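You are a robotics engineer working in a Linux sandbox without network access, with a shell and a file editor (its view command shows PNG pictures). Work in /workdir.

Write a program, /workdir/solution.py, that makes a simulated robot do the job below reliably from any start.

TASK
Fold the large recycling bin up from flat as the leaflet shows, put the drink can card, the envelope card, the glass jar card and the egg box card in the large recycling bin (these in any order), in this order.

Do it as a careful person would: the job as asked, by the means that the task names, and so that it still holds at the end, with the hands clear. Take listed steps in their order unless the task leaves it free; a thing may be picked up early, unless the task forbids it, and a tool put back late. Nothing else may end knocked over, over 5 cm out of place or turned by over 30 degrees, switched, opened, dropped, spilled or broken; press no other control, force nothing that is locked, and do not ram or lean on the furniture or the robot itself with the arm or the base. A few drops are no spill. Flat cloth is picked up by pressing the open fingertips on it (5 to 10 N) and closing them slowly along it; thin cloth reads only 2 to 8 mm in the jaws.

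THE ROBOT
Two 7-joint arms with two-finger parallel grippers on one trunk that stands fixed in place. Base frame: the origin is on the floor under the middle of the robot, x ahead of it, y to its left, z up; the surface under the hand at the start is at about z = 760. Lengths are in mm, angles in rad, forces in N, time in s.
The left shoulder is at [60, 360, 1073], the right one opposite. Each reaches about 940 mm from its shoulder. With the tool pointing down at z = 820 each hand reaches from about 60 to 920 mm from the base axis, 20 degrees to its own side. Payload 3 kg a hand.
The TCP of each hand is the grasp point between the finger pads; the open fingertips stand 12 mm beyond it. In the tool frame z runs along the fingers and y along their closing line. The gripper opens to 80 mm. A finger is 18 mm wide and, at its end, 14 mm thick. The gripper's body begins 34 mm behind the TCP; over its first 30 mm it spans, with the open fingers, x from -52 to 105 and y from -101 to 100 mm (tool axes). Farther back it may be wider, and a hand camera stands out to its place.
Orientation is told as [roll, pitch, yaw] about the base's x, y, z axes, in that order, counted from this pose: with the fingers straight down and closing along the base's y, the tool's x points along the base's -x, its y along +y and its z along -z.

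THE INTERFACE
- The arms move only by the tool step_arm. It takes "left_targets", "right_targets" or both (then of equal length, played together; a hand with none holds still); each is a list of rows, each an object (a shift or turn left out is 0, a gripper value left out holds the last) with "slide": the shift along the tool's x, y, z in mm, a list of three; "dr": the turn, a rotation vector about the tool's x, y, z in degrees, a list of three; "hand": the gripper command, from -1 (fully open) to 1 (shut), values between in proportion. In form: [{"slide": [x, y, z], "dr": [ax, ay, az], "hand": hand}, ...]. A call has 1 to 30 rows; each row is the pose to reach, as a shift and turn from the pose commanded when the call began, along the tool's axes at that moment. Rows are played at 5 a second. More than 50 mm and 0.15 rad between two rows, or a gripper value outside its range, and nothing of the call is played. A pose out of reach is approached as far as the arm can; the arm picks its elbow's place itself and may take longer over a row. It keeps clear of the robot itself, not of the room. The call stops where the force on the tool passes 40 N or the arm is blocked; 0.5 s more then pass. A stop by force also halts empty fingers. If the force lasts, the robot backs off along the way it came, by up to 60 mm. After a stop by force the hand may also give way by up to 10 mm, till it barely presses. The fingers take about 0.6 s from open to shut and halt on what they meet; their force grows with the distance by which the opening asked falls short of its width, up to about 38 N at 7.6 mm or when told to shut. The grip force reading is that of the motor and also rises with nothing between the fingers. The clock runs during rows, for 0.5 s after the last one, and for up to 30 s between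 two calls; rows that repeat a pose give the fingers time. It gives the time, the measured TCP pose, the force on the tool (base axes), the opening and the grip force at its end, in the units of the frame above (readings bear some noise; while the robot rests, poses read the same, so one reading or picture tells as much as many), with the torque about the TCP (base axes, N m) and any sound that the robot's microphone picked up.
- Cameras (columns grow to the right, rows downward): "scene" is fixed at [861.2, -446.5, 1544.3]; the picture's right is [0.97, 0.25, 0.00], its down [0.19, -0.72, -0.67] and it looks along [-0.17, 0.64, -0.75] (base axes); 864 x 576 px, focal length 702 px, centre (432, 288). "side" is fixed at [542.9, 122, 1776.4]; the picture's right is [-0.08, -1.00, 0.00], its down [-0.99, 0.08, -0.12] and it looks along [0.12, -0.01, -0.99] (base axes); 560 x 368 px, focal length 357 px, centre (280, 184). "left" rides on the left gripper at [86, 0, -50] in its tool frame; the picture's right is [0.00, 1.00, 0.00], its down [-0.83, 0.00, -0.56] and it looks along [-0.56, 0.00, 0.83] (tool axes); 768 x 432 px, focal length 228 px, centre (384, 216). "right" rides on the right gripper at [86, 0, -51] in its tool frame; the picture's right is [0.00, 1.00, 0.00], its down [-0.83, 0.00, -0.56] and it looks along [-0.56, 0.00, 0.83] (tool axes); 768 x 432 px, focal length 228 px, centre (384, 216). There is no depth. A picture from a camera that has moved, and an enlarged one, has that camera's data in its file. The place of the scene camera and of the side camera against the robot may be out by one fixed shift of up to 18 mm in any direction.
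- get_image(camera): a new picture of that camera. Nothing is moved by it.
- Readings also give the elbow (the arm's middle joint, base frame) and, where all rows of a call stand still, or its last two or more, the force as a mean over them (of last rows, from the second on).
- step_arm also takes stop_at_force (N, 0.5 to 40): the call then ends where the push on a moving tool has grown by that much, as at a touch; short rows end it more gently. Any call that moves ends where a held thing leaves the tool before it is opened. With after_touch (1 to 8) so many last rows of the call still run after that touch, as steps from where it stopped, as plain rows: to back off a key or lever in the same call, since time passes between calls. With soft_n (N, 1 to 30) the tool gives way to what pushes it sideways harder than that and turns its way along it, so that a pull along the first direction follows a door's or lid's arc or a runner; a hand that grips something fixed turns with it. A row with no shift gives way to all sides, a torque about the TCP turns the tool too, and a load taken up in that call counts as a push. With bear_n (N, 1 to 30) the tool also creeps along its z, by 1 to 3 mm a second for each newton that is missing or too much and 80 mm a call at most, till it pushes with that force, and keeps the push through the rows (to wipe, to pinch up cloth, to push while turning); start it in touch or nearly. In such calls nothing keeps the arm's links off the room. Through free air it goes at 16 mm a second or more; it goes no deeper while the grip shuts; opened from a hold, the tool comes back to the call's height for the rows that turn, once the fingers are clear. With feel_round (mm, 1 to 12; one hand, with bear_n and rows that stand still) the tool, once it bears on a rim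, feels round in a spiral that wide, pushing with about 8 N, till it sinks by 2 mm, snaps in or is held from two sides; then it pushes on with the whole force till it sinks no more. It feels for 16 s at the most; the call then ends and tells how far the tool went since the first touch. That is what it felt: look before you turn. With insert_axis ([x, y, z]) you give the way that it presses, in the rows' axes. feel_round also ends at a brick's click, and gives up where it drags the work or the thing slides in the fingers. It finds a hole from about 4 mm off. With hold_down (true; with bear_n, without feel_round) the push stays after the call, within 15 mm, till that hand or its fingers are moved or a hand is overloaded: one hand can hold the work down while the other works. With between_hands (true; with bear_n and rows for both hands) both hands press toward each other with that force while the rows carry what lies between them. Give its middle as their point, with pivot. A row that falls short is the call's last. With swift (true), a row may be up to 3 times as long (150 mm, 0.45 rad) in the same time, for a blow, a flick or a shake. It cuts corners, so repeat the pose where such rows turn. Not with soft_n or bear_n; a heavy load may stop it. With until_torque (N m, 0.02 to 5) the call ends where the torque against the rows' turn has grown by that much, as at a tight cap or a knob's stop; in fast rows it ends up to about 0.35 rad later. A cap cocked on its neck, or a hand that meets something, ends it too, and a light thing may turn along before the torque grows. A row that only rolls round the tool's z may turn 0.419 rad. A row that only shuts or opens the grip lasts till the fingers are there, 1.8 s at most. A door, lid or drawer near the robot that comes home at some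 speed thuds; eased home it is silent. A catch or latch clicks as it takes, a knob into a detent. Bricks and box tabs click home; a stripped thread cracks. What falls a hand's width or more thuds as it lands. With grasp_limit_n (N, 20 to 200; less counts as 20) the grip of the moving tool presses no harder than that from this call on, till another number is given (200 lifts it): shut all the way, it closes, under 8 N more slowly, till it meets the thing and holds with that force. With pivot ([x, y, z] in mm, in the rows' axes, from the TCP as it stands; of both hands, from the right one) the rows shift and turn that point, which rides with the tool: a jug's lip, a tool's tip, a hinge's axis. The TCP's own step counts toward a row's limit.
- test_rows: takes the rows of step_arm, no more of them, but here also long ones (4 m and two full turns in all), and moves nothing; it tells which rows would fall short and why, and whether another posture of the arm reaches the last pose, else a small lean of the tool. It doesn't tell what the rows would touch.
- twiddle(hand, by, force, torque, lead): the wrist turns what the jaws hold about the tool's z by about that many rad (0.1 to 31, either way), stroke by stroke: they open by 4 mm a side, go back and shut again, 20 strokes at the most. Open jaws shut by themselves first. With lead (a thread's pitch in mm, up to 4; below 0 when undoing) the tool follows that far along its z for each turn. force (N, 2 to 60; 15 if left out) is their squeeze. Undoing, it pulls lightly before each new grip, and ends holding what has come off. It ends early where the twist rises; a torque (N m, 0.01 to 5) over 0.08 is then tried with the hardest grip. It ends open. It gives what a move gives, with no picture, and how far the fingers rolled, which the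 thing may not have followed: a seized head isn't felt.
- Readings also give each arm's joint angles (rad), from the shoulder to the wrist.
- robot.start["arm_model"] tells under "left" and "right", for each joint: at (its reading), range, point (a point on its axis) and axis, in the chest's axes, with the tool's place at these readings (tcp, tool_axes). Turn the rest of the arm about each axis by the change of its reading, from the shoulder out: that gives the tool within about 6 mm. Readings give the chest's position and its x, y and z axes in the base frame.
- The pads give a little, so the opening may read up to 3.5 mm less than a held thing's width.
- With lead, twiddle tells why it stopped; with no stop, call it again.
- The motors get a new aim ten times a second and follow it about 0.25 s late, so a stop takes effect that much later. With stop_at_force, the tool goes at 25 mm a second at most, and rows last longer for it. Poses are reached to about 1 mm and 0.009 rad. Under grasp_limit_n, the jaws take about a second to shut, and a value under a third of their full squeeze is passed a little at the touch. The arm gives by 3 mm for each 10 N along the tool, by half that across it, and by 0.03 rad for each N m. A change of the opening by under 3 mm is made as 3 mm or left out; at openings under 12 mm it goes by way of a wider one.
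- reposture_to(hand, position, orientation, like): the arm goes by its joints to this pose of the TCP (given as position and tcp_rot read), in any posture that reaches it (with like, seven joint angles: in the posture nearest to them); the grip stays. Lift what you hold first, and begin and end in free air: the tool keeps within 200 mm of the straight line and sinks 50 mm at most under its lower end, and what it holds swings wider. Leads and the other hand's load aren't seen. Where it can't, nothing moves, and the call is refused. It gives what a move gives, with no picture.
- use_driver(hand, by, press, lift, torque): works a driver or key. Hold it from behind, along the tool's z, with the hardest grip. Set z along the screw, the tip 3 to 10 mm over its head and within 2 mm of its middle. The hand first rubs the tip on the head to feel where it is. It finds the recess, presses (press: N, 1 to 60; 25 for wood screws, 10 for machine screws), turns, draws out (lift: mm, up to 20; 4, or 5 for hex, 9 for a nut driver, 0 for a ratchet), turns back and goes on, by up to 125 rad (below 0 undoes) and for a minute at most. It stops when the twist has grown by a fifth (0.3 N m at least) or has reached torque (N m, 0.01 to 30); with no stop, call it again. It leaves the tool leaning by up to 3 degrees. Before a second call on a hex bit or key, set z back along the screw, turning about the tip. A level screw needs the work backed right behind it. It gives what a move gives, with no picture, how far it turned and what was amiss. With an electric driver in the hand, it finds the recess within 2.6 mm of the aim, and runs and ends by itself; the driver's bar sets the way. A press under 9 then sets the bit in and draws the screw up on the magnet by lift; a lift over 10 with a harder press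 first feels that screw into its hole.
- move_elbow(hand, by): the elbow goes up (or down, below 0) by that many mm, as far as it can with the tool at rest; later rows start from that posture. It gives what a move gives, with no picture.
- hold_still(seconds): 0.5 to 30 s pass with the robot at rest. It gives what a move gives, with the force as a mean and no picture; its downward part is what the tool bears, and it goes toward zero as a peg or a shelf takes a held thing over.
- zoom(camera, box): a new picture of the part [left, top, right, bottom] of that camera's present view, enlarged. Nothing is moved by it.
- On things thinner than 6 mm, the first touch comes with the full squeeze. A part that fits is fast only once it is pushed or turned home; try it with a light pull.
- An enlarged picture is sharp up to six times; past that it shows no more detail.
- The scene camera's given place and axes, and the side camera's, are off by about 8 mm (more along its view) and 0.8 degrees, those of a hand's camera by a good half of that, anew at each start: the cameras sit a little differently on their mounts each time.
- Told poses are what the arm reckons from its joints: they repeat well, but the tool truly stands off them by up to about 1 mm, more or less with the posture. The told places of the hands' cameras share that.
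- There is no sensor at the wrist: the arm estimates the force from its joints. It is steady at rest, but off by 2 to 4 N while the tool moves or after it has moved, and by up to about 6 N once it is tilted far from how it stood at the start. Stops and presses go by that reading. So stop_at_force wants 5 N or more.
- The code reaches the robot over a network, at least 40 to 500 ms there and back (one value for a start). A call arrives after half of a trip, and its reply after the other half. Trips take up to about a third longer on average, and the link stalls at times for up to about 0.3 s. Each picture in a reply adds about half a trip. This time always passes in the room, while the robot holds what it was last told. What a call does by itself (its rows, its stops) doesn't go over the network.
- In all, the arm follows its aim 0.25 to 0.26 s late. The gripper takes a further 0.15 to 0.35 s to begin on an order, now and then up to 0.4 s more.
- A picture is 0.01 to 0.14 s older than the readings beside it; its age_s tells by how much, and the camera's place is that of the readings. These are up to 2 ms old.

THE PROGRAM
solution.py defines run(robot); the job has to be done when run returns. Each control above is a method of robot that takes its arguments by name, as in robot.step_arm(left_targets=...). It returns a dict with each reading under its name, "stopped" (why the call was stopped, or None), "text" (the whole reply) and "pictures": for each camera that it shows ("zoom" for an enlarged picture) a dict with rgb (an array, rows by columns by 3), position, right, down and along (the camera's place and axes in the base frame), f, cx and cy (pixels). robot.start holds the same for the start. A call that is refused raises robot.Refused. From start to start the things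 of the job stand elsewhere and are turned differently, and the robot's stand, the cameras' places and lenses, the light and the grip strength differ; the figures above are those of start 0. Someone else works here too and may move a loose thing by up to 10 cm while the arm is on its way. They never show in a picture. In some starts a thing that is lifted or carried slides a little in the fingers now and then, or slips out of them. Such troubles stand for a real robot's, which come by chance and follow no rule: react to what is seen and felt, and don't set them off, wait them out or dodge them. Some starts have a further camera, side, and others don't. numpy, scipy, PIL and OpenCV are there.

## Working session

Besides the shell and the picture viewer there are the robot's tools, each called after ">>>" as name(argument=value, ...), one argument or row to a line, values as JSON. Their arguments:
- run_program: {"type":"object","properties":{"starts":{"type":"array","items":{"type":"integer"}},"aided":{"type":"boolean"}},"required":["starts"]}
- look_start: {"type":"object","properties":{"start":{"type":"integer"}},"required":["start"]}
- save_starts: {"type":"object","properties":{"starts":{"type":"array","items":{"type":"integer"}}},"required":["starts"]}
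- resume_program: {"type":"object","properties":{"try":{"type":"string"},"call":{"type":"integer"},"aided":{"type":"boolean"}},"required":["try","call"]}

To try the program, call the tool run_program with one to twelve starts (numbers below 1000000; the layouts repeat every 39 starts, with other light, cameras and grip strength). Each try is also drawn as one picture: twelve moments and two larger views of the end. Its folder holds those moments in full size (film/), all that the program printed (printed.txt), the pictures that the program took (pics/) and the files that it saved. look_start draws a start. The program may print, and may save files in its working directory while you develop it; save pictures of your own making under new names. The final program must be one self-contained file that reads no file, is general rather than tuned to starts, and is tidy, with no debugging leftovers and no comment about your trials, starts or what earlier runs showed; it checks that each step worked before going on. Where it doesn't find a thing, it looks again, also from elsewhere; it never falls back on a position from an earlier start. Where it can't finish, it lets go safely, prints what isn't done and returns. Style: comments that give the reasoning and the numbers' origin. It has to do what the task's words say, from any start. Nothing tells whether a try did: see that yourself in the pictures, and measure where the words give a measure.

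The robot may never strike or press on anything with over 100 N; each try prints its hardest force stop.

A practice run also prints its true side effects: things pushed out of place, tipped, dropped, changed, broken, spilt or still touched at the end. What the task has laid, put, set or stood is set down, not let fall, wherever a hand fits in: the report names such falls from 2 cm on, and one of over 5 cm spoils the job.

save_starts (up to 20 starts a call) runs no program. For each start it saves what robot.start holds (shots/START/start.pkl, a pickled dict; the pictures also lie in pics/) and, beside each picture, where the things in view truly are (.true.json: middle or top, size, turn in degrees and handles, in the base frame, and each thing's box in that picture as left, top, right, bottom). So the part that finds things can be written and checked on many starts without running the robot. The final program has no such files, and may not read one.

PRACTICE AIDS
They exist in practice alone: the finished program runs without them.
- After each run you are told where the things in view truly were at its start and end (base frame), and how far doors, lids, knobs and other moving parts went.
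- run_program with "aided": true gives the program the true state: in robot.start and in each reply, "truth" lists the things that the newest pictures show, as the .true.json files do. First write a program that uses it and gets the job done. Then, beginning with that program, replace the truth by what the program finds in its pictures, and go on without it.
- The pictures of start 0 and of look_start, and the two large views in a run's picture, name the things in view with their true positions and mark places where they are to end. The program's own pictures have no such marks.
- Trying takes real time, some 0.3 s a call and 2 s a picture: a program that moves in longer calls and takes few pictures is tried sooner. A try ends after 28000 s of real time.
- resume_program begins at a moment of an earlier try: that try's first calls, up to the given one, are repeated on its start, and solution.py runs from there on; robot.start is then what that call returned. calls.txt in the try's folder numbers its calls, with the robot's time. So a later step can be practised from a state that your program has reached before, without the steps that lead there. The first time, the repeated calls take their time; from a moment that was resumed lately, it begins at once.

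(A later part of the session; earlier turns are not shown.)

>>> run_program(
  starts=[500019,500020,500021,500022,500023,500024,500025,500026,500027,500028,500029,500030],
)

```text
start 500019: the program ran to its end; ended at 495 s after 279 calls; force stops 0; side effects: none; picture: runs/082_start500019/film.png
truly, at the start (base frame, mm): large recycling bin middle [644.0, 284.0, 761.0], turned 23.0 degrees; drink can card middle [608.0, -171.0, 786.0], turned 82.0 degrees; large recycling bin top [642.0, 288.0, 762.0], turned 23.0 degrees; envelope card middle [621.0, -80.0, 786.0], turned 82.0 degrees; glass jar card middle [555.0, -141.0, 786.0], turned 82.0 degrees; egg box card middle [568.0, -49.0, 786.0], turned 82.0 degrees; tea bag card middle [614.0, -126.0, 786.0], turned 82.0 degrees; glue tube card middle [562.0, -95.0, 786.0], turned 82.0 degrees; card holder middle [590.0, -99.0, 769.0], turned 82.0 degrees; sweet wrapper card middle [627.0, -35.0, 786.0], turned 82.0 degrees; large recycling bin left outer wall middle [548.0, 243.0, 761.0], turned to 0.0 degrees (shut 90.0, open 0.0); large recycling bin left wall top middle [519.0, 231.0, 761.0], turned to 0.0 degrees (shut 90.0, open 0.0); large recycling bin left back ear middle [526.0, 318.0, 761.0], turned to 0.0 degrees (shut 90.0, open 0.0); large recycling bin left front ear middle [586.0, 175.0, 761.0], turned to -0.0 degrees (shut 90.0, open 0.0); large recycling bin left inner wall middle [491.0, 220.0, 761.0], turned to 0.0 degrees (shut 90.0, open 0.0); large recycling bin back wall middle [613.0, 357.0, 761.0], turned to 0.0 degrees (shut 90.0, open 0.0)
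truly, at the end (base frame, mm): 
truly, parts that move: large recycling bin left outer wall turns from 90 (shut) to 0 (open) degrees: 0 at the start, -0.1 to 90.4 on the way, 89.5 at the end; large recycling bin left wall top turns from 90 (shut) to 0 (open) degrees: 0 at the start, -1 to 100.8 on the way, 91.1 at the end; large recycling bin left back ear turns from 90 (shut) to 0 (open) degrees: 0 at the start, -34.1 to 172.1 on the way, 89.4 at the end; large recycling bin left front ear turns from 90 (shut) to 0 (open) degrees: -0 at the start, -29.8 to 172.1 on the way, 89.4 at the end; large recycling bin left inner wall turns from 90 (shut) to 0 (open) degrees: 0 at the start, 0 to 99.8 on the way, 88.2 at the end; large recycling bin back wall turns from 90 (shut) to 0 (open) degrees: 0 at the start, 0 to 155.2 on the way, 89.5 at the end; large recycling bin front wall turns from 90 (shut) to 0 (open) degrees: 0 at the start, 0 to 154.3 on the way, 90.1 at the end; large recycling bin right outer wall turns from 90 (shut) to 0 (open) degrees: 0 at the start, 0 to 90.4 on the way, 89.5 at the end

start 500020: the program ran to its end; ended at 542 s after 254 calls; force stops 0; side effects: none; picture: runs/082_start500020/film.png
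truly, at the start (base frame, mm): large recycling bin middle [640.0, 166.0, 761.0], turned -124.0 degrees; drink can card middle [544.0, -169.0, 786.0], turned 29.0 degrees; large recycling bin top [643.0, 164.0, 762.0], turned -124.0 degrees; envelope card middle [624.0, -125.0, 786.0], turned 29.0 degrees; glass jar card middle [537.0, -109.0, 786.0], turned 29.0 degrees; egg box card middle [618.0, -65.0, 786.0], turned 29.0 degrees; large recycling bin front wall middle [574.0, 211.0, 761.0], turned to 0.0 degrees (shut 90.0, open 0.0); tea bag card middle [584.0, -147.0, 786.0], turned 29.0 degrees; large recycling bin left front ear middle [630.0, 289.0, 761.0], turned to -0.0 degrees (shut 90.0, open 0.0); large recycling bin right front ear middle [522.0, 131.0, 761.0], turned to 0.0 degrees (shut 90.0, open 0.0); large recycling bin left outer wall middle [699.0, 253.0, 761.0], turned to 0.0 degrees (shut 90.0, open 0.0); card holder middle [591.0, -112.0, 769.0], turned 29.0 degrees; glue tube card middle [577.0, -87.0, 786.0], turned 29.0 degrees; large recycling bin left wall top middle [716.0, 278.0, 761.0], turned to 0.0 degrees (shut 90.0, open 0.0); large recycling bin right outer wall middle [581.0, 80.0, 761.0], turned to -0.0 degrees (shut 90.0, open 0.0); sweet wrapper card middle [665.0, -103.0, 786.0], turned 29.0 degrees
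truly, at the end (base frame, mm): 
truly, parts that move: large recycling bin front wall turns from 90 (shut) to 0 (open) degrees: 0 at the start, 0 to 153.7 on the way, 89.9 at the end; large recycling bin left front ear turns from 90 (shut) to 0 (open) degrees: -0 at the start, -27.5 to 172.1 on the way, 89.4 at the end; large recycling bin right front ear turns from 90 (shut) to 0 (open) degrees: 0 at the start, -27.5 to 172.1 on the way, 89.4 at the end; large recycling bin left outer wall turns from 90 (shut) to 0 (open) degrees: 0 at the start, 0 to 90.4 on the way, 89.5 at the end; large recycling bin left wall top turns from 90 (shut) to 0 (open) degrees: 0 at the start, 0 to 103.6 on the way, 92.8 at the end; large recycling bin right outer wall turns from 90 (shut) to 0 (open) degrees: -0 at the start, -0.1 to 90.4 on the way, 89.5 at the end; large recycling bin left inner wall turns from 90 (shut) to 0 (open) degrees: 0 at the start, 0 to 105 on the way, 86.5 at the end; large recycling bin right wall top turns from 90 (shut) to 0 (open) degrees: 0 at the start, -0.9 to 103.3 on the way, 90.8 at the end

start 500021: the program ran to its end; ended at 485 s after 249 calls; force stops 0; side effects: none; picture: runs/082_start500021/film.png
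truly, at the start (base frame, mm): large recycling bin middle [665.0, 275.0, 761.0], turned -113.0 degrees; drink can card middle [735.0, -119.0, 786.0], turned 140.0 degrees; large recycling bin top [669.0, 273.0, 762.0], turned -113.0 degrees; envelope card middle [665.0, -60.0, 786.0], turned 140.0 degrees; glass jar card middle [681.0, -147.0, 786.0], turned 140.0 degrees; egg box card middle [611.0, -88.0, 786.0], turned 140.0 degrees; large recycling bin right front ear middle [556.0, 217.0, 761.0], turned to -0.0 degrees (shut 90.0, open 0.0); large recycling bin front wall middle [592.0, 306.0, 761.0], turned to -0.0 degrees (shut 90.0, open 0.0); large recycling bin right outer wall middle [624.0, 179.0, 761.0], turned to 0.0 degrees (shut 90.0, open 0.0); large recycling bin right wall top middle [612.0, 150.0, 761.0], turned to -0.0 degrees (shut 90.0, open 0.0); large recycling bin right inner wall middle [600.0, 123.0, 761.0], turned to -0.0 degrees (shut 90.0, open 0.0); glue tube card middle [646.0, -117.0, 786.0], turned 140.0 degrees; sweet wrapper card middle [630.0, -30.0, 786.0], turned 140.0 degrees; large recycling bin left front ear middle [631.0, 393.0, 761.0], turned to -0.0 degrees (shut 90.0, open 0.0); tea bag card middle [700.0, -90.0, 786.0], turned 140.0 degrees; card holder middle [664.0, -96.0, 769.0], turned 140.0 degrees
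truly, at the end (base frame, mm): large recycling bin middle [544.0, 218.0, 761.0], turned 90.0 degrees; drink can card middle [562.0, 246.0, 763.0], turned -180.0 degrees; large recycling bin top [540.0, 218.0, 762.0], turned 90.0 degrees; envelope card middle [562.0, 190.0, 763.0], turned 180.0 degrees; glass jar card middle [526.0, 246.0, 763.0], turned 180.0 degrees; egg box card middle [524.0, 191.0, 763.0], turned 180.0 degrees; large recycling bin right wall top middle [544.0, 291.0, 818.0], turned to 91.8 degrees (shut 90.0, open 0.0); large recycling bin right back ear middle [516.0, 291.0, 788.0], turned to 89.4 degrees (shut 90.0, open 0.0); large recycling bin right outer wall middle [544.0, 294.0, 790.0], turned to 89.5 degrees (shut 90.0, open 0.0); large recycling bin right inner wall middle [544.0, 289.0, 790.0], turned to 87.4 degrees (shut 90.0, open 0.0); large recycling bin right front ear middle [573.0, 291.0, 788.0], turned to 89.4 degrees (shut 90.0, open 0.0); large recycling bin back wall middle [494.0, 218.0, 790.0], turned to 90.4 degrees (shut 90.0, open 0.0)
truly, parts that move: large recycling bin right front ear turns from 90 (shut) to 0 (open) degrees: -0 at the start, -27.5 to 172.1 on the way, 89.4 at the end; large recycling bin front wall turns from 90 (shut) to 0 (open) degrees: -0 at the start, -0 to 153.6 on the way, 90.3 at the end; large recycling bin right outer wall turns from 90 (shut) to 0 (open) degrees: 0 at the start, -0.1 to 90.4 on the way, 89.5 at the end; large recycling bin right wall top turns from 90 (shut) to 0 (open) degrees: -0 at the start, -1.1 to 103.1 on the way, 91.8 at the end; large recycling bin right inner wall turns from 90 (shut) to 0 (open) degrees: -0 at the start, -0 to 93.1 on the way, 87.4 at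 the end; large recycling bin left front ear turns from 90 (shut) to 0 (open) degrees: -0 at the start, -27.5 to 172.1 on the way, 89.5 at the end; large recycling bin right back ear turns from 90 (shut) to 0 (open) degrees: -0 at the start, -27.6 to 172.1 on the way, 89.4 at the end; large recycling bin back wall turns from 90 (shut) to 0 (open) degrees: -0 at the start, -0 to 153.7 on the way, 90.4 at the end

start 500022: the program ran to its end; ended at 589 s after 280 calls; force stops 0; side effects: none; picture: runs/082_start500022/film.png
truly, at the start (base frame, mm): large recycling bin middle [624.0, 191.0, 761.0], turned 154.0 degrees; drink can card middle [671.0, -257.0, 786.0], turned 55.0 degrees; large recycling bin top [622.0, 187.0, 762.0], turned 154.0 degrees; envelope card middle [725.0, -182.0, 786.0], turned 55.0 degrees; glass jar card middle [639.0, -206.0, 786.0], turned 55.0 degrees; egg box card middle [692.0, -131.0, 786.0], turned 55.0 degrees; glue tube card middle [666.0, -168.0, 786.0], turned 55.0 degrees; tea bag card middle [698.0, -220.0, 786.0], turned 55.0 degrees; card holder middle [688.0, -185.0, 769.0], turned 55.0 degrees; large recycling bin right wall top middle [503.0, 250.0, 761.0], turned to -0.0 degrees (shut 90.0, open 0.0); large recycling bin right back ear middle [504.0, 163.0, 761.0], turned to -0.0 degrees (shut 90.0, open 0.0); large recycling bin right inner wall middle [475.0, 263.0, 761.0], turned to 0.0 degrees (shut 90.0, open 0.0); large recycling bin right outer wall middle [530.0, 237.0, 761.0], turned to -0.0 degrees (shut 90.0, open 0.0); sweet wrapper card middle [751.0, -144.0, 786.0], turned 55.0 degrees; large recycling bin right front ear middle [572.0, 303.0, 761.0], turned to -0.0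 degrees (shut 90.0, open 0.0); large recycling bin back wall middle [589.0, 119.0, 761.0], turned to -0.0 degrees (shut 90.0, open 0.0)
truly, at the end (base frame, mm): 
truly, parts that move: large recycling bin right wall top turns from 90 (shut) to 0 (open) degrees: -0 at the start, -0 to 102 on the way, 93.9 at the end; large recycling bin right back ear turns from 90 (shut) to 0 (open) degrees: -0 at the start, -27.5 to 172.1 on the way, 89.4 at the end; large recycling bin right inner wall turns from 90 (shut) to 0 (open) degrees: 0 at the start, 0 to 104.7 on the way, 85.3 at the end; large recycling bin right outer wall turns from 90 (shut) to 0 (open) degrees: -0 at the start, -0 to 90.1 on the way, 89.5 at the end; large recycling bin right front ear turns from 90 (shut) to 0 (open) degrees: -0 at the start, -27.5 to 172.1 on the way, 89.4 at the end; large recycling bin back wall turns from 90 (shut) to 0 (open) degrees: -0 at the start, -0 to 153.4 on the way, 90.3 at the end; large recycling bin front wall turns from 90 (shut) to 0 (open) degrees: -0 at the start, -0 to 153.6 on the way, 89.9 at the end; large recycling bin left back ear turns from 90 (shut) to 0 (open) degrees: 0 at the start, -27.5 to 172.1 on the way, 89.4 at the end

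start 500023: the program ran to its end; ended at 512 s after 288 calls; force stops 0; side effects: none; picture: runs/082_start500023/film.png
truly, at the start (base frame, mm): large recycling bin middle [620.0, 141.0, 761.0], turned 146.0 degrees; drink can card middle [576.0, -172.0, 786.0], turned -61.0 degrees; large recycling bin top [618.0, 138.0, 762.0], turned 146.0 degrees; envelope card middle [620.0, -253.0, 786.0], turned -61.0 degrees; glass jar card middle [636.0, -165.0, 786.0], turned -61.0 degrees; egg box card middle [680.0, -246.0, 786.0], turned -61.0 degrees; tea bag card middle [598.0, -212.0, 786.0], turned -61.0 degrees; large recycling bin right back ear middle [497.0, 130.0, 761.0], turned to -0.0 degrees (shut 90.0, open 0.0); large recycling bin right outer wall middle [533.0, 199.0, 761.0], turned to -0.0 degrees (shut 90.0, open 0.0); large recycling bin right wall top middle [507.0, 216.0, 761.0], turned to 0.0 degrees (shut 90.0, open 0.0); sweet wrapper card middle [642.0, -293.0, 786.0], turned -61.0 degrees; large recycling bin back wall middle [576.0, 75.0, 761.0], turned to -0.0 degrees (shut 90.0, open 0.0); card holder middle [634.0, -219.0, 769.0], turned -61.0 degrees; large recycling bin right inner wall middle [482.0, 233.0, 761.0], turned to 0.0 degrees (shut 90.0, open 0.0); glue tube card middle [658.0, -206.0, 786.0], turned -61.0 degrees; large recycling bin right front ear middle [583.0, 259.0, 761.0], turned to -0.0 degrees (shut 90.0, open 0.0)
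truly, at the end (base frame, mm): 
truly, parts that move: large recycling bin right back ear turns from 90 (shut) to 0 (open) degrees: -0 at the start, -29.6 to 172.1 on the way, 89.4 at the end; large recycling bin right outer wall turns from 90 (shut) to 0 (open) degrees: -0 at the start, -0 to 90.4 on the way, 89.5 at the end; large recycling bin right wall top turns from 90 (shut) to 0 (open) degrees: 0 at the start, 0 to 103.5 on the way, 90.8 at the end; large recycling bin back wall turns from 90 (shut) to 0 (open) degrees: -0 at the start, -0 to 154.2 on the way, 89.4 at the end; large recycling bin right inner wall turns from 90 (shut) to 0 (open) degrees: 0 at the start, 0 to 101.7 on the way, 88.5 at the end; large recycling bin right front ear turns from 90 (shut) to 0 (open) degrees: -0 at the start, -27.8 to 172.1 on the way, 89.4 at the end; large recycling bin front wall turns from 90 (shut) to 0 (open) degrees: -0 at the start, -0 to 153.8 on the way, 90 at the end; large recycling bin left back ear turns from 90 (shut) to 0 (open) degrees: 0 at the start, -29.6 to 172.1 on the way, 89.4 at the end

start 500024: the program ran to its end; ended at 515 s after 254 calls; force stops 0; side effects: none; picture: runs/082_start500024/film.png
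truly, at the start (base frame, mm): large recycling bin middle [752.0, 119.0, 761.0], turned -80.0 degrees; drink can card middle [637.0, -321.0, 786.0], turned 7.0 degrees; large recycling bin top [756.0, 120.0, 762.0], turned -80.0 degrees; envelope card middle [728.0, -310.0, 786.0], turned 7.0 degrees; glass jar card middle [653.0, -263.0, 786.0], turned 7.0 degrees; egg box card middle [744.0, -252.0, 786.0], turned 7.0 degrees; tea bag card middle [682.0, -316.0, 786.0], turned 7.0 degrees; glue tube card middle [699.0, -257.0, 786.0], turned 7.0 degrees; large recycling bin left front ear middle [659.0, 199.0, 761.0], turned to -0.0 degrees (shut 90.0, open 0.0); card holder middle [702.0, -285.0, 769.0], turned 7.0 degrees; large recycling bin front wall middle [674.0, 105.0, 761.0], turned to -0.0 degrees (shut 90.0, open 0.0); sweet wrapper card middle [774.0, -305.0, 786.0], turned 7.0 degrees; large recycling bin left outer wall middle [734.0, 222.0, 761.0], turned to 0.0 degrees (shut 90.0, open 0.0); large recycling bin left wall top middle [728.0, 252.0, 761.0], turned to -0.0 degrees (shut 90.0, open 0.0); large recycling bin left inner wall middle [723.0, 282.0, 761.0], turned to -0.0 degrees (shut 90.0, open 0.0); large recycling bin right front ear middle [692.0, 11.0, 761.0], turned to -0.0 degrees (shut 90.0, open 0.0)
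truly, at the end (base frame, mm): 
truly, parts that move: large recycling bin left front ear turns from 90 (shut) to 0 (open) degrees: -0 at the start, -27.5 to 172 on the way, 89.4 at the end; large recycling bin front wall turns from 90 (shut) to 0 (open) degrees: -0 at the start, -0 to 153 on the way, 89.4 at the end; large recycling bin left outer wall turns from 90 (shut) to 0 (open) degrees: 0 at the start, 0 to 90.4 on the way, 89.5 at the end; large recycling bin left wall top turns from 90 (shut) to 0 (open) degrees: -0 at the start, -0 to 103.3 on the way, 91 at the end; large recycling bin left inner wall turns from 90 (shut) to 0 (open) degrees: -0 at the start, -0 to 97.4 on the way, 88.2 at the end; large recycling bin right front ear turns from 90 (shut) to 0 (open) degrees: -0 at the start, -27.5 to 172 on the way, 89.4 at the end; large recycling bin left back ear turns from 90 (shut) to 0 (open) degrees: 0 at the start, -27.5 to 172 on the way, 89.4 at the end; large recycling bin right outer wall turns from 90 (shut) to 0 (open) degrees: 0 at the start, -0.3 to 90.4 on the way, 89.5 at the end

start 500025: the program ran to its end; ended at 488 s after 246 calls; force stops 0; side effects: none; picture: runs/082_start500025/film.png
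truly, at the start (base frame, mm): large recycling bin middle [770.0, 177.0, 761.0], turned 103.0 degrees; drink can card middle [785.0, -155.0, 786.0], turned -149.0 degrees; large recycling bin top [766.0, 176.0, 762.0], turned 103.0 degrees; envelope card middle [706.0, -202.0, 786.0], turned -149.0 degrees; glass jar card middle [794.0, -215.0, 786.0], turned -149.0 degrees; egg box card middle [715.0, -262.0, 786.0], turned -149.0 degrees; large recycling bin right back ear middle [672.0, 252.0, 761.0], turned to -0.0 degrees (shut 90.0, open 0.0); large recycling bin back wall middle [693.0, 158.0, 761.0], turned to -0.0 degrees (shut 90.0, open 0.0); large recycling bin right outer wall middle [746.0, 278.0, 761.0], turned to 0.0 degrees (shut 90.0, open 0.0); large recycling bin right wall top middle [739.0, 308.0, 761.0], turned to -0.0 degrees (shut 90.0, open 0.0); large recycling bin left back ear middle [716.0, 66.0, 761.0], turned to 0.0 degrees (shut 90.0, open 0.0); large recycling bin right inner wall middle [732.0, 337.0, 761.0], turned to -0.0 degrees (shut 90.0, open 0.0); large recycling bin left outer wall middle [794.0, 75.0, 761.0], turned to 0.0 degrees (shut 90.0, open 0.0); large recycling bin right front ear middle [824.0, 288.0, 761.0], turned to -0.0 degrees (shut 90.0, open 0.0); large recycling bin front wall middle [848.0, 195.0, 761.0], turned to -0.0 degrees (shut 90.0, open 0.0); sweet wrapper card middle [666.0, -226.0, 786.0], turned -149.0 degrees
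truly, at the end (base frame, mm): 
truly, parts that move: large recycling bin right back ear turns from 90 (shut) to 0 (open) degrees: -0 at the start, -27.5 to 172.1 on the way, 89.4 at the end; large recycling bin back wall turns from 90 (shut) to 0 (open) degrees: -0 at the start, -0 to 153.4 on the way, 90.1 at the end; large recycling bin right outer wall turns from 90 (shut) to 0 (open) degrees: 0 at the start, 0 to 90.4 on the way, 89.5 at the end; large recycling bin right wall top turns from 90 (shut) to 0 (open) degrees: -0 at the start, -0 to 104 on the way, 91.5 at the end; large recycling bin left back ear turns from 90 (shut) to 0 (open) degrees: 0 at the start, -27.5 to 172.1 on the way, 89.4 at the end; large recycling bin right inner wall turns from 90 (shut) to 0 (open) degrees: -0 at the start, -0 to 95.9 on the way, 87.7 at the end; large recycling bin left outer wall turns from 90 (shut) to 0 (open) degrees: 0 at the start, -0.1 to 90.4 on the way, 89.5 at the end; large recycling bin right front ear turns from 90 (shut) to 0 (open) degrees: -0 at the start, -27.5 to 172.1 on the way, 89.4 at the end

start 500026: the program ran to its end; ended at 512 s after 261 calls; force stops 0; side effects: none; picture: runs/082_start500026/film.png
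truly, at the start (base frame, mm): large recycling bin middle [633.0, 70.0, 762.0], turned -144.0 degrees; drink can card middle [509.0, -295.0, 786.0], turned 47.0 degrees; large recycling bin top [635.0, 67.0, 763.0], turned -144.0 degrees; envelope card middle [572.0, -228.0, 786.0], turned 47.0 degrees; glass jar card middle [484.0, -240.0, 786.0], turned 47.0 degrees; egg box card middle [547.0, -173.0, 786.0], turned 47.0 degrees; large recycling bin right front ear middle [510.0, 76.0, 761.0], turned to 0.1 degrees (shut 90.0, open 0.0); large recycling bin front wall middle [586.0, 134.0, 762.0], turned to 0.0 degrees (shut 90.0, open 0.0); large recycling bin right outer wall middle [549.0, 8.0, 761.0], turned to 0.3 degrees (shut 90.0, open 0.0); tea bag card middle [540.0, -262.0, 786.0], turned 47.0 degrees; large recycling bin right wall top middle [524.0, -10.0, 761.0], turned to 0.0 degrees (shut 90.0, open 0.0); large recycling bin right inner wall middle [499.0, -28.0, 761.0], turned to 0.0 degrees (shut 90.0, open 0.0); large recycling bin left front ear middle [664.0, 189.0, 763.0], turned to -0.0 degrees (shut 90.0, open 0.0); large recycling bin right back ear middle [602.0, -49.0, 761.0], turned to 0.0 degrees (shut 90.0, open 0.0); sweet wrapper card middle [604.0, -195.0, 786.0], turned 47.0 degrees; glue tube card middle [515.0, -206.0, 786.0], turned 47.0 degrees
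truly, at the end (base frame, mm): 
truly, parts that move: large recycling bin right front ear turns from 90 (shut) to 0 (open) degrees: 0.1 at the start, -27.5 to 172.1 on the way, 89.4 at the end; large recycling bin front wall turns from 90 (shut) to 0 (open) degrees: 0 at the start, 0 to 153.5 on the way, 90.3 at the end; large recycling bin right outer wall turns from 90 (shut) to 0 (open) degrees: 0.3 at the start, -0.1 to 90.4 on the way, 89.5 at the end; large recycling bin right wall top turns from 90 (shut) to 0 (open) degrees: 0 at the start, -0.9 to 103.2 on the way, 91 at the end; large recycling bin right inner wall turns from 90 (shut) to 0 (open) degrees: 0 at the start, 0 to 96.3 on the way, 88.3 at the end; large recycling bin left front ear turns from 90 (shut) to 0 (open) degrees: -0 at the start, -27.5 to 172.1 on the way, 89.4 at the end; large recycling bin right back ear turns from 90 (shut) to 0 (open) degrees: 0 at the start, -31.5 to 172.1 on the way, 89.4 at the end; large recycling bin back wall turns from 90 (shut) to 0 (open) degrees: -0 at the start, -0 to 154.6 on the way, 89.9 at the end

start 500027: the program ran to its end; ended at 487 s after 247 calls; force stops 0; side effects: none; picture: runs/082_start500027/film.png
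truly, at the start (base frame, mm): large recycling bin middle [668.0, 218.0, 761.0], turned 108.0 degrees; drink can card middle [640.0, -278.0, 786.0], turned 114.0 degrees; large recycling bin top [664.0, 216.0, 762.0], turned 108.0 degrees; envelope card middle [602.0, -195.0, 786.0], turned 114.0 degrees; glass jar card middle [580.0, -281.0, 786.0], turned 114.0 degrees; egg box card middle [542.0, -197.0, 786.0], turned 114.0 degrees; glue tube card middle [561.0, -239.0, 786.0], turned 114.0 degrees; tea bag card middle [621.0, -236.0, 786.0], turned 114.0 degrees; sweet wrapper card middle [583.0, -153.0, 786.0], turned 114.0 degrees; card holder middle [586.0, -227.0, 769.0], turned 114.0 degrees; large recycling bin back wall middle [592.0, 194.0, 761.0], turned to -0.0 degrees (shut 90.0, open 0.0); large recycling bin left back ear middle [623.0, 103.0, 761.0], turned to 0.0 degrees (shut 90.0, open 0.0); large recycling bin right back ear middle [565.0, 285.0, 761.0], turned to -0.0 degrees (shut 90.0, open 0.0); large recycling bin left outer wall middle [700.0, 118.0, 761.0], turned to 0.0 degrees (shut 90.0, open 0.0); apple core card middle [850.0, -100.0, 762.0], turned -82.0 degrees; large recycling bin left wall top middle [709.0, 89.0, 761.0], turned to -0.0 degrees (shut 90.0, open 0.0)
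truly, at the end (base frame, mm): 
truly, parts that move: large recycling bin back wall turns from 90 (shut) to 0 (open) degrees: -0 at the start, -0 to 153.5 on the way, 89.4 at the end; large recycling bin left back ear turns from 90 (shut) to 0 (open) degrees: 0 at the start, -27.5 to 172.1 on the way, 89.4 at the end; large recycling bin right back ear turns from 90 (shut) to 0 (open) degrees: -0 at the start, -27.5 to 172.1 on the way, 89.4 at the end; large recycling bin left outer wall turns from 90 (shut) to 0 (open) degrees: 0 at the start, -0.1 to 90.4 on the way, 89.5 at the end; large recycling bin left wall top turns from 90 (shut) to 0 (open) degrees: -0 at the start, -1 to 103.4 on the way, 91.2 at the end; large recycling bin right outer wall turns from 90 (shut) to 0 (open) degrees: 0 at the start, 0 to 90.4 on the way, 89.5 at the end; large recycling bin right wall top turns from 90 (shut) to 0 (open) degrees: -0 at the start, -0 to 103.1 on the way, 92.3 at the end; large recycling bin right inner wall turns from 90 (shut) to 0 (open) degrees: -0 at the start, -0 to 98.4 on the way, 86.9 at the end

start 500028: the program ran to its end; ended at 465 s after 237 calls; force stops 0; side effects: none; picture: runs/082_start500028/film.png
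truly, at the start (base frame, mm): large recycling bin middle [606.0, 244.0, 761.0], turned 94.0 degrees; drink can card middle [600.0, -42.0, 786.0], turned -131.0 degrees; large recycling bin top [602.0, 244.0, 762.0], turned 94.0 degrees; envelope card middle [540.0, -112.0, 786.0], turned -131.0 degrees; glass jar card middle [627.0, -97.0, 786.0], turned -131.0 degrees; egg box card middle [567.0, -166.0, 786.0], turned -131.0 degrees; large recycling bin right back ear middle [521.0, 334.0, 761.0], turned to -0.0 degrees (shut 90.0, open 0.0); large recycling bin right outer wall middle [598.0, 349.0, 761.0], turned to 0.0 degrees (shut 90.0, open 0.0); large recycling bin back wall middle [527.0, 238.0, 761.0], turned to -0.0 degrees (shut 90.0, open 0.0); large recycling bin right wall top middle [596.0, 379.0, 761.0], turned to -0.0 degrees (shut 90.0, open 0.0); glue tube card middle [597.0, -131.0, 786.0], turned -131.0 degrees; large recycling bin right inner wall middle [594.0, 409.0, 761.0], turned to -0.0 degrees (shut 90.0, open 0.0); large recycling bin right front ear middle [676.0, 345.0, 761.0], turned to -0.0 degrees (shut 90.0, open 0.0); tea bag card middle [570.0, -77.0, 786.0], turned -131.0 degrees; card holder middle [576.0, -113.0, 769.0], turned -131.0 degrees; sweet wrapper card middle [510.0, -147.0, 786.0], turned -131.0 degrees
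truly, at the end (base frame, mm): 
truly, parts that move: large recycling bin right back ear turns from 90 (shut) to 0 (open) degrees: -0 at the start, -30.7 to 172.1 on the way, 89.4 at the end; large recycling bin right outer wall turns from 90 (shut) to 0 (open) degrees: 0 at the start, 0 to 90.4 on the way, 89.5 at the end; large recycling bin back wall turns from 90 (shut) to 0 (open) degrees: -0 at the start, -0 to 154.4 on the way, 90 at the end; large recycling bin right wall top turns from 90 (shut) to 0 (open) degrees: -0 at the start, -0 to 103.9 on the way, 91.6 at the end; large recycling bin right inner wall turns from 90 (shut) to 0 (open) degrees: -0 at the start, -0 to 97.6 on the way, 87.7 at the end; large recycling bin right front ear turns from 90 (shut) to 0 (open) degrees: -0 at the start, -29.9 to 172.1 on the way, 89.4 at the end; large recycling bin front wall turns from 90 (shut) to 0 (open) degrees: -0 at the start, -0 to 154.3 on the way, 90.2 at the end; large recycling bin left back ear turns from 90 (shut) to 0 (open) degrees: 0 at the start, -30.6 to 172.1 on the way, 89.4 at the end

start 500029: the program ran to its end; ended at 445 s after 253 calls; force stops 0; side effects: none; picture: runs/082_start500029/film.png
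truly, at the start (base frame, mm): large recycling bin middle [729.0, 167.0, 761.0], turned 99.0 degrees; drink can card middle [782.0, -158.0, 786.0], turned 131.0 degrees; large recycling bin top [725.0, 167.0, 762.0], turned 99.0 degrees; envelope card middle [722.0, -89.0, 786.0], turned 131.0 degrees; glass jar card middle [725.0, -177.0, 786.0], turned 131.0 degrees; egg box card middle [665.0, -108.0, 786.0], turned 131.0 degrees; glue tube card middle [695.0, -143.0, 786.0], turned 131.0 degrees; sweet wrapper card middle [692.0, -54.0, 786.0], turned 131.0 degrees; card holder middle [716.0, -124.0, 769.0], turned 131.0 degrees; tea bag card middle [752.0, -123.0, 786.0], turned 131.0 degrees; large recycling bin left inner wall middle [755.0, 4.0, 761.0], turned to -0.0 degrees (shut 90.0, open 0.0); large recycling bin left back ear middle [667.0, 61.0, 761.0], turned to 0.0 degrees (shut 90.0, open 0.0); large recycling bin right back ear middle [637.0, 249.0, 761.0], turned to -0.0 degrees (shut 90.0, open 0.0); large recycling bin left wall top middle [751.0, 34.0, 761.0], turned to -0.0 degrees (shut 90.0, open 0.0); large recycling bin back wall middle [650.0, 155.0, 761.0], turned to -0.0 degrees (shut 90.0, open 0.0); large recycling bin left outer wall middle [746.0, 64.0, 761.0], turned to 0.0 degrees (shut 90.0, open 0.0)
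truly, at the end (base frame, mm): 
truly, parts that move: large recycling bin left inner wall turns from 90 (shut) to 0 (open) degrees: -0 at the start, -0 to 102.4 on the way, 87.8 at the end; large recycling bin left back ear turns from 90 (shut) to 0 (open) degrees: 0 at the start, -27.5 to 172.1 on the way, 89.4 at the end; large recycling bin right back ear turns from 90 (shut) to 0 (open) degrees: -0 at the start, -27.5 to 172.1 on the way, 89.4 at the end; large recycling bin left wall top turns from 90 (shut) to 0 (open) degrees: -0 at the start, -1 to 103.3 on the way, 91.4 at the end; large recycling bin back wall turns from 90 (shut) to 0 (open) degrees: -0 at the start, -0 to 152.9 on the way, 90.5 at the end; large recycling bin left outer wall turns from 90 (shut) to 0 (open) degrees: 0 at the start, -0.1 to 90.4 on the way, 89.5 at the end; large recycling bin right outer wall turns from 90 (shut) to 0 (open) degrees: 0 at the start, 0 to 90.4 on the way, 89.5 at the end; large recycling bin right wall top turns from 90 (shut) to 0 (open) degrees: -0 at the start, -0 to 103.4 on the way, 91.1 at the end

start 500030: the program ran to its end; ended at 527 s after 246 calls; force stops 0; side effects: none; picture: runs/082_start500030/film.png
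truly, at the start (base frame, mm): large recycling bin middle [520.0, 258.0, 761.0], turned 78.0 degrees; drink can card middle [619.0, -52.0, 786.0], turned 88.0 degrees; large recycling bin top [516.0, 259.0, 762.0], turned 78.0 degrees; envelope card middle [622.0, 40.0, 786.0], turned 88.0 degrees; glass jar card middle [564.0, -27.0, 786.0], turned 88.0 degrees; egg box card middle [567.0, 65.0, 786.0], turned 88.0 degrees; tea bag card middle [621.0, -6.0, 786.0], turned 88.0 degrees; large recycling bin right back ear middle [464.0, 368.0, 761.0], turned to -0.0 degrees (shut 90.0, open 0.0); large recycling bin right outer wall middle [542.0, 360.0, 761.0], turned to 0.0 degrees (shut 90.0, open 0.0); large recycling bin right wall top middle [548.0, 390.0, 761.0], turned to -0.0 degrees (shut 90.0, open 0.0); large recycling bin right inner wall middle [555.0, 420.0, 761.0], turned to -0.0 degrees (shut 90.0, open 0.0); glue tube card middle [566.0, 19.0, 786.0], turned 88.0 degrees; large recycling bin back wall middle [442.0, 275.0, 761.0], turned to -0.0 degrees (shut 90.0, open 0.0); large recycling bin right front ear middle [616.0, 335.0, 761.0], turned to -0.0 degrees (shut 90.0, open 0.0); card holder middle [594.0, 18.0, 769.0], turned 88.0 degrees; large recycling bin front wall middle [598.0, 241.0, 761.0], turned to -0.0 degrees (shut 90.0, open 0.0)
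truly, at the end (base frame, mm): 
truly, parts that move: large recycling bin right back ear turns from 90 (shut) to 0 (open) degrees: -0 at the start, -37.1 to 172.1 on the way, 89.4 at the end; large recycling bin right outer wall turns from 90 (shut) to 0 (open) degrees: 0 at the start, 0 to 90.4 on the way, 89.5 at the end; large recycling bin right wall top turns from 90 (shut) to 0 (open) degrees: -0 at the start, -0 to 103.7 on the way, 92 at the end; large recycling bin right inner wall turns from 90 (shut) to 0 (open) degrees: -0 at the start, -0 to 98.6 on the way, 87.2 at the end; large recycling bin back wall turns from 90 (shut) to 0 (open) degrees: -0 at the start, -0 to 155.8 on the way, 90.1 at the end; large recycling bin right front ear turns from 90 (shut) to 0 (open) degrees: -0 at the start, -27.5 to 172.1 on the way, 89.4 at the end; large recycling bin front wall turns from 90 (shut) to 0 (open) degrees: -0 at the start, -0 to 153.6 on the way, 90.1 at the end; large recycling bin left back ear turns from 90 (shut) to 0 (open) degrees: 0 at the start, -37.1 to 172.1 on the way, 89.4 at the end
```

```bash
cd /workdir; ls; ls runs | tail -20; md5sum solution.py; wc -l solution.py
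```

```text
__pycache__
dev
pics
runs
shots
solution.py
src
start0
077_start7811
078_start7836
079_start7811
080_start7832
081_start7811
081_start7832
081_start7834
081_start7836
082_start500019
082_start500020
082_start500021
082_start500022
082_start500023
082_start500024
082_start500025
082_start500026
082_start500027
082_start500028
082_start500029
082_start500030
bd80711cc0b98ab472a38b83272de4be  solution.py
1423 solution.py
```

```bash
cd /workdir; d=$(ls -d runs/082_* | head -1); echo $d; ls $d; ls $d/film; ls $d/pics | tail -20; tail -20 $d/calls.txt
```

```text
runs/082_start500019
calls.txt
film
film.png
pics
printed.txt
solution.py
00_0s.png
01_25s.png
02_50s.png
03_78s.png
04_105s.png
05_133s.png
06_165s.png
07_212s.png
08_263s.png
09_332s.png
10_416s.png
11_495s.png
268_right.json
268_right.png
270_right.json
270_right.png
277_right.json
277_right.png
285_right.json
285_right.png
287_right.json
287_right.png
294_right.json
294_right.png
302_right.json
302_right.png
304_right.json
304_right.png
311_right.json
311_right.png
318_right.json
318_right.png
260 464.6 s step_arm
261 464.7 s get_image
262 468.3 s step_arm
263 468.3 s get_image
264 470.0 s step_arm
265 471.8 s step_arm
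266 473.1 s step_arm
267 474.1 s step_arm
268 475.2 s step_arm
269 478.7 s step_arm
270 478.8 s get_image
271 479.9 s step_arm
272 480.9 s step_arm
273 484.0 s step_arm
274 486.0 s step_arm
275 486.9 s step_arm
276 487.9 s step_arm
277 487.9 s get_image
278 493.7 s step_arm
279 494.6 s step_arm
```

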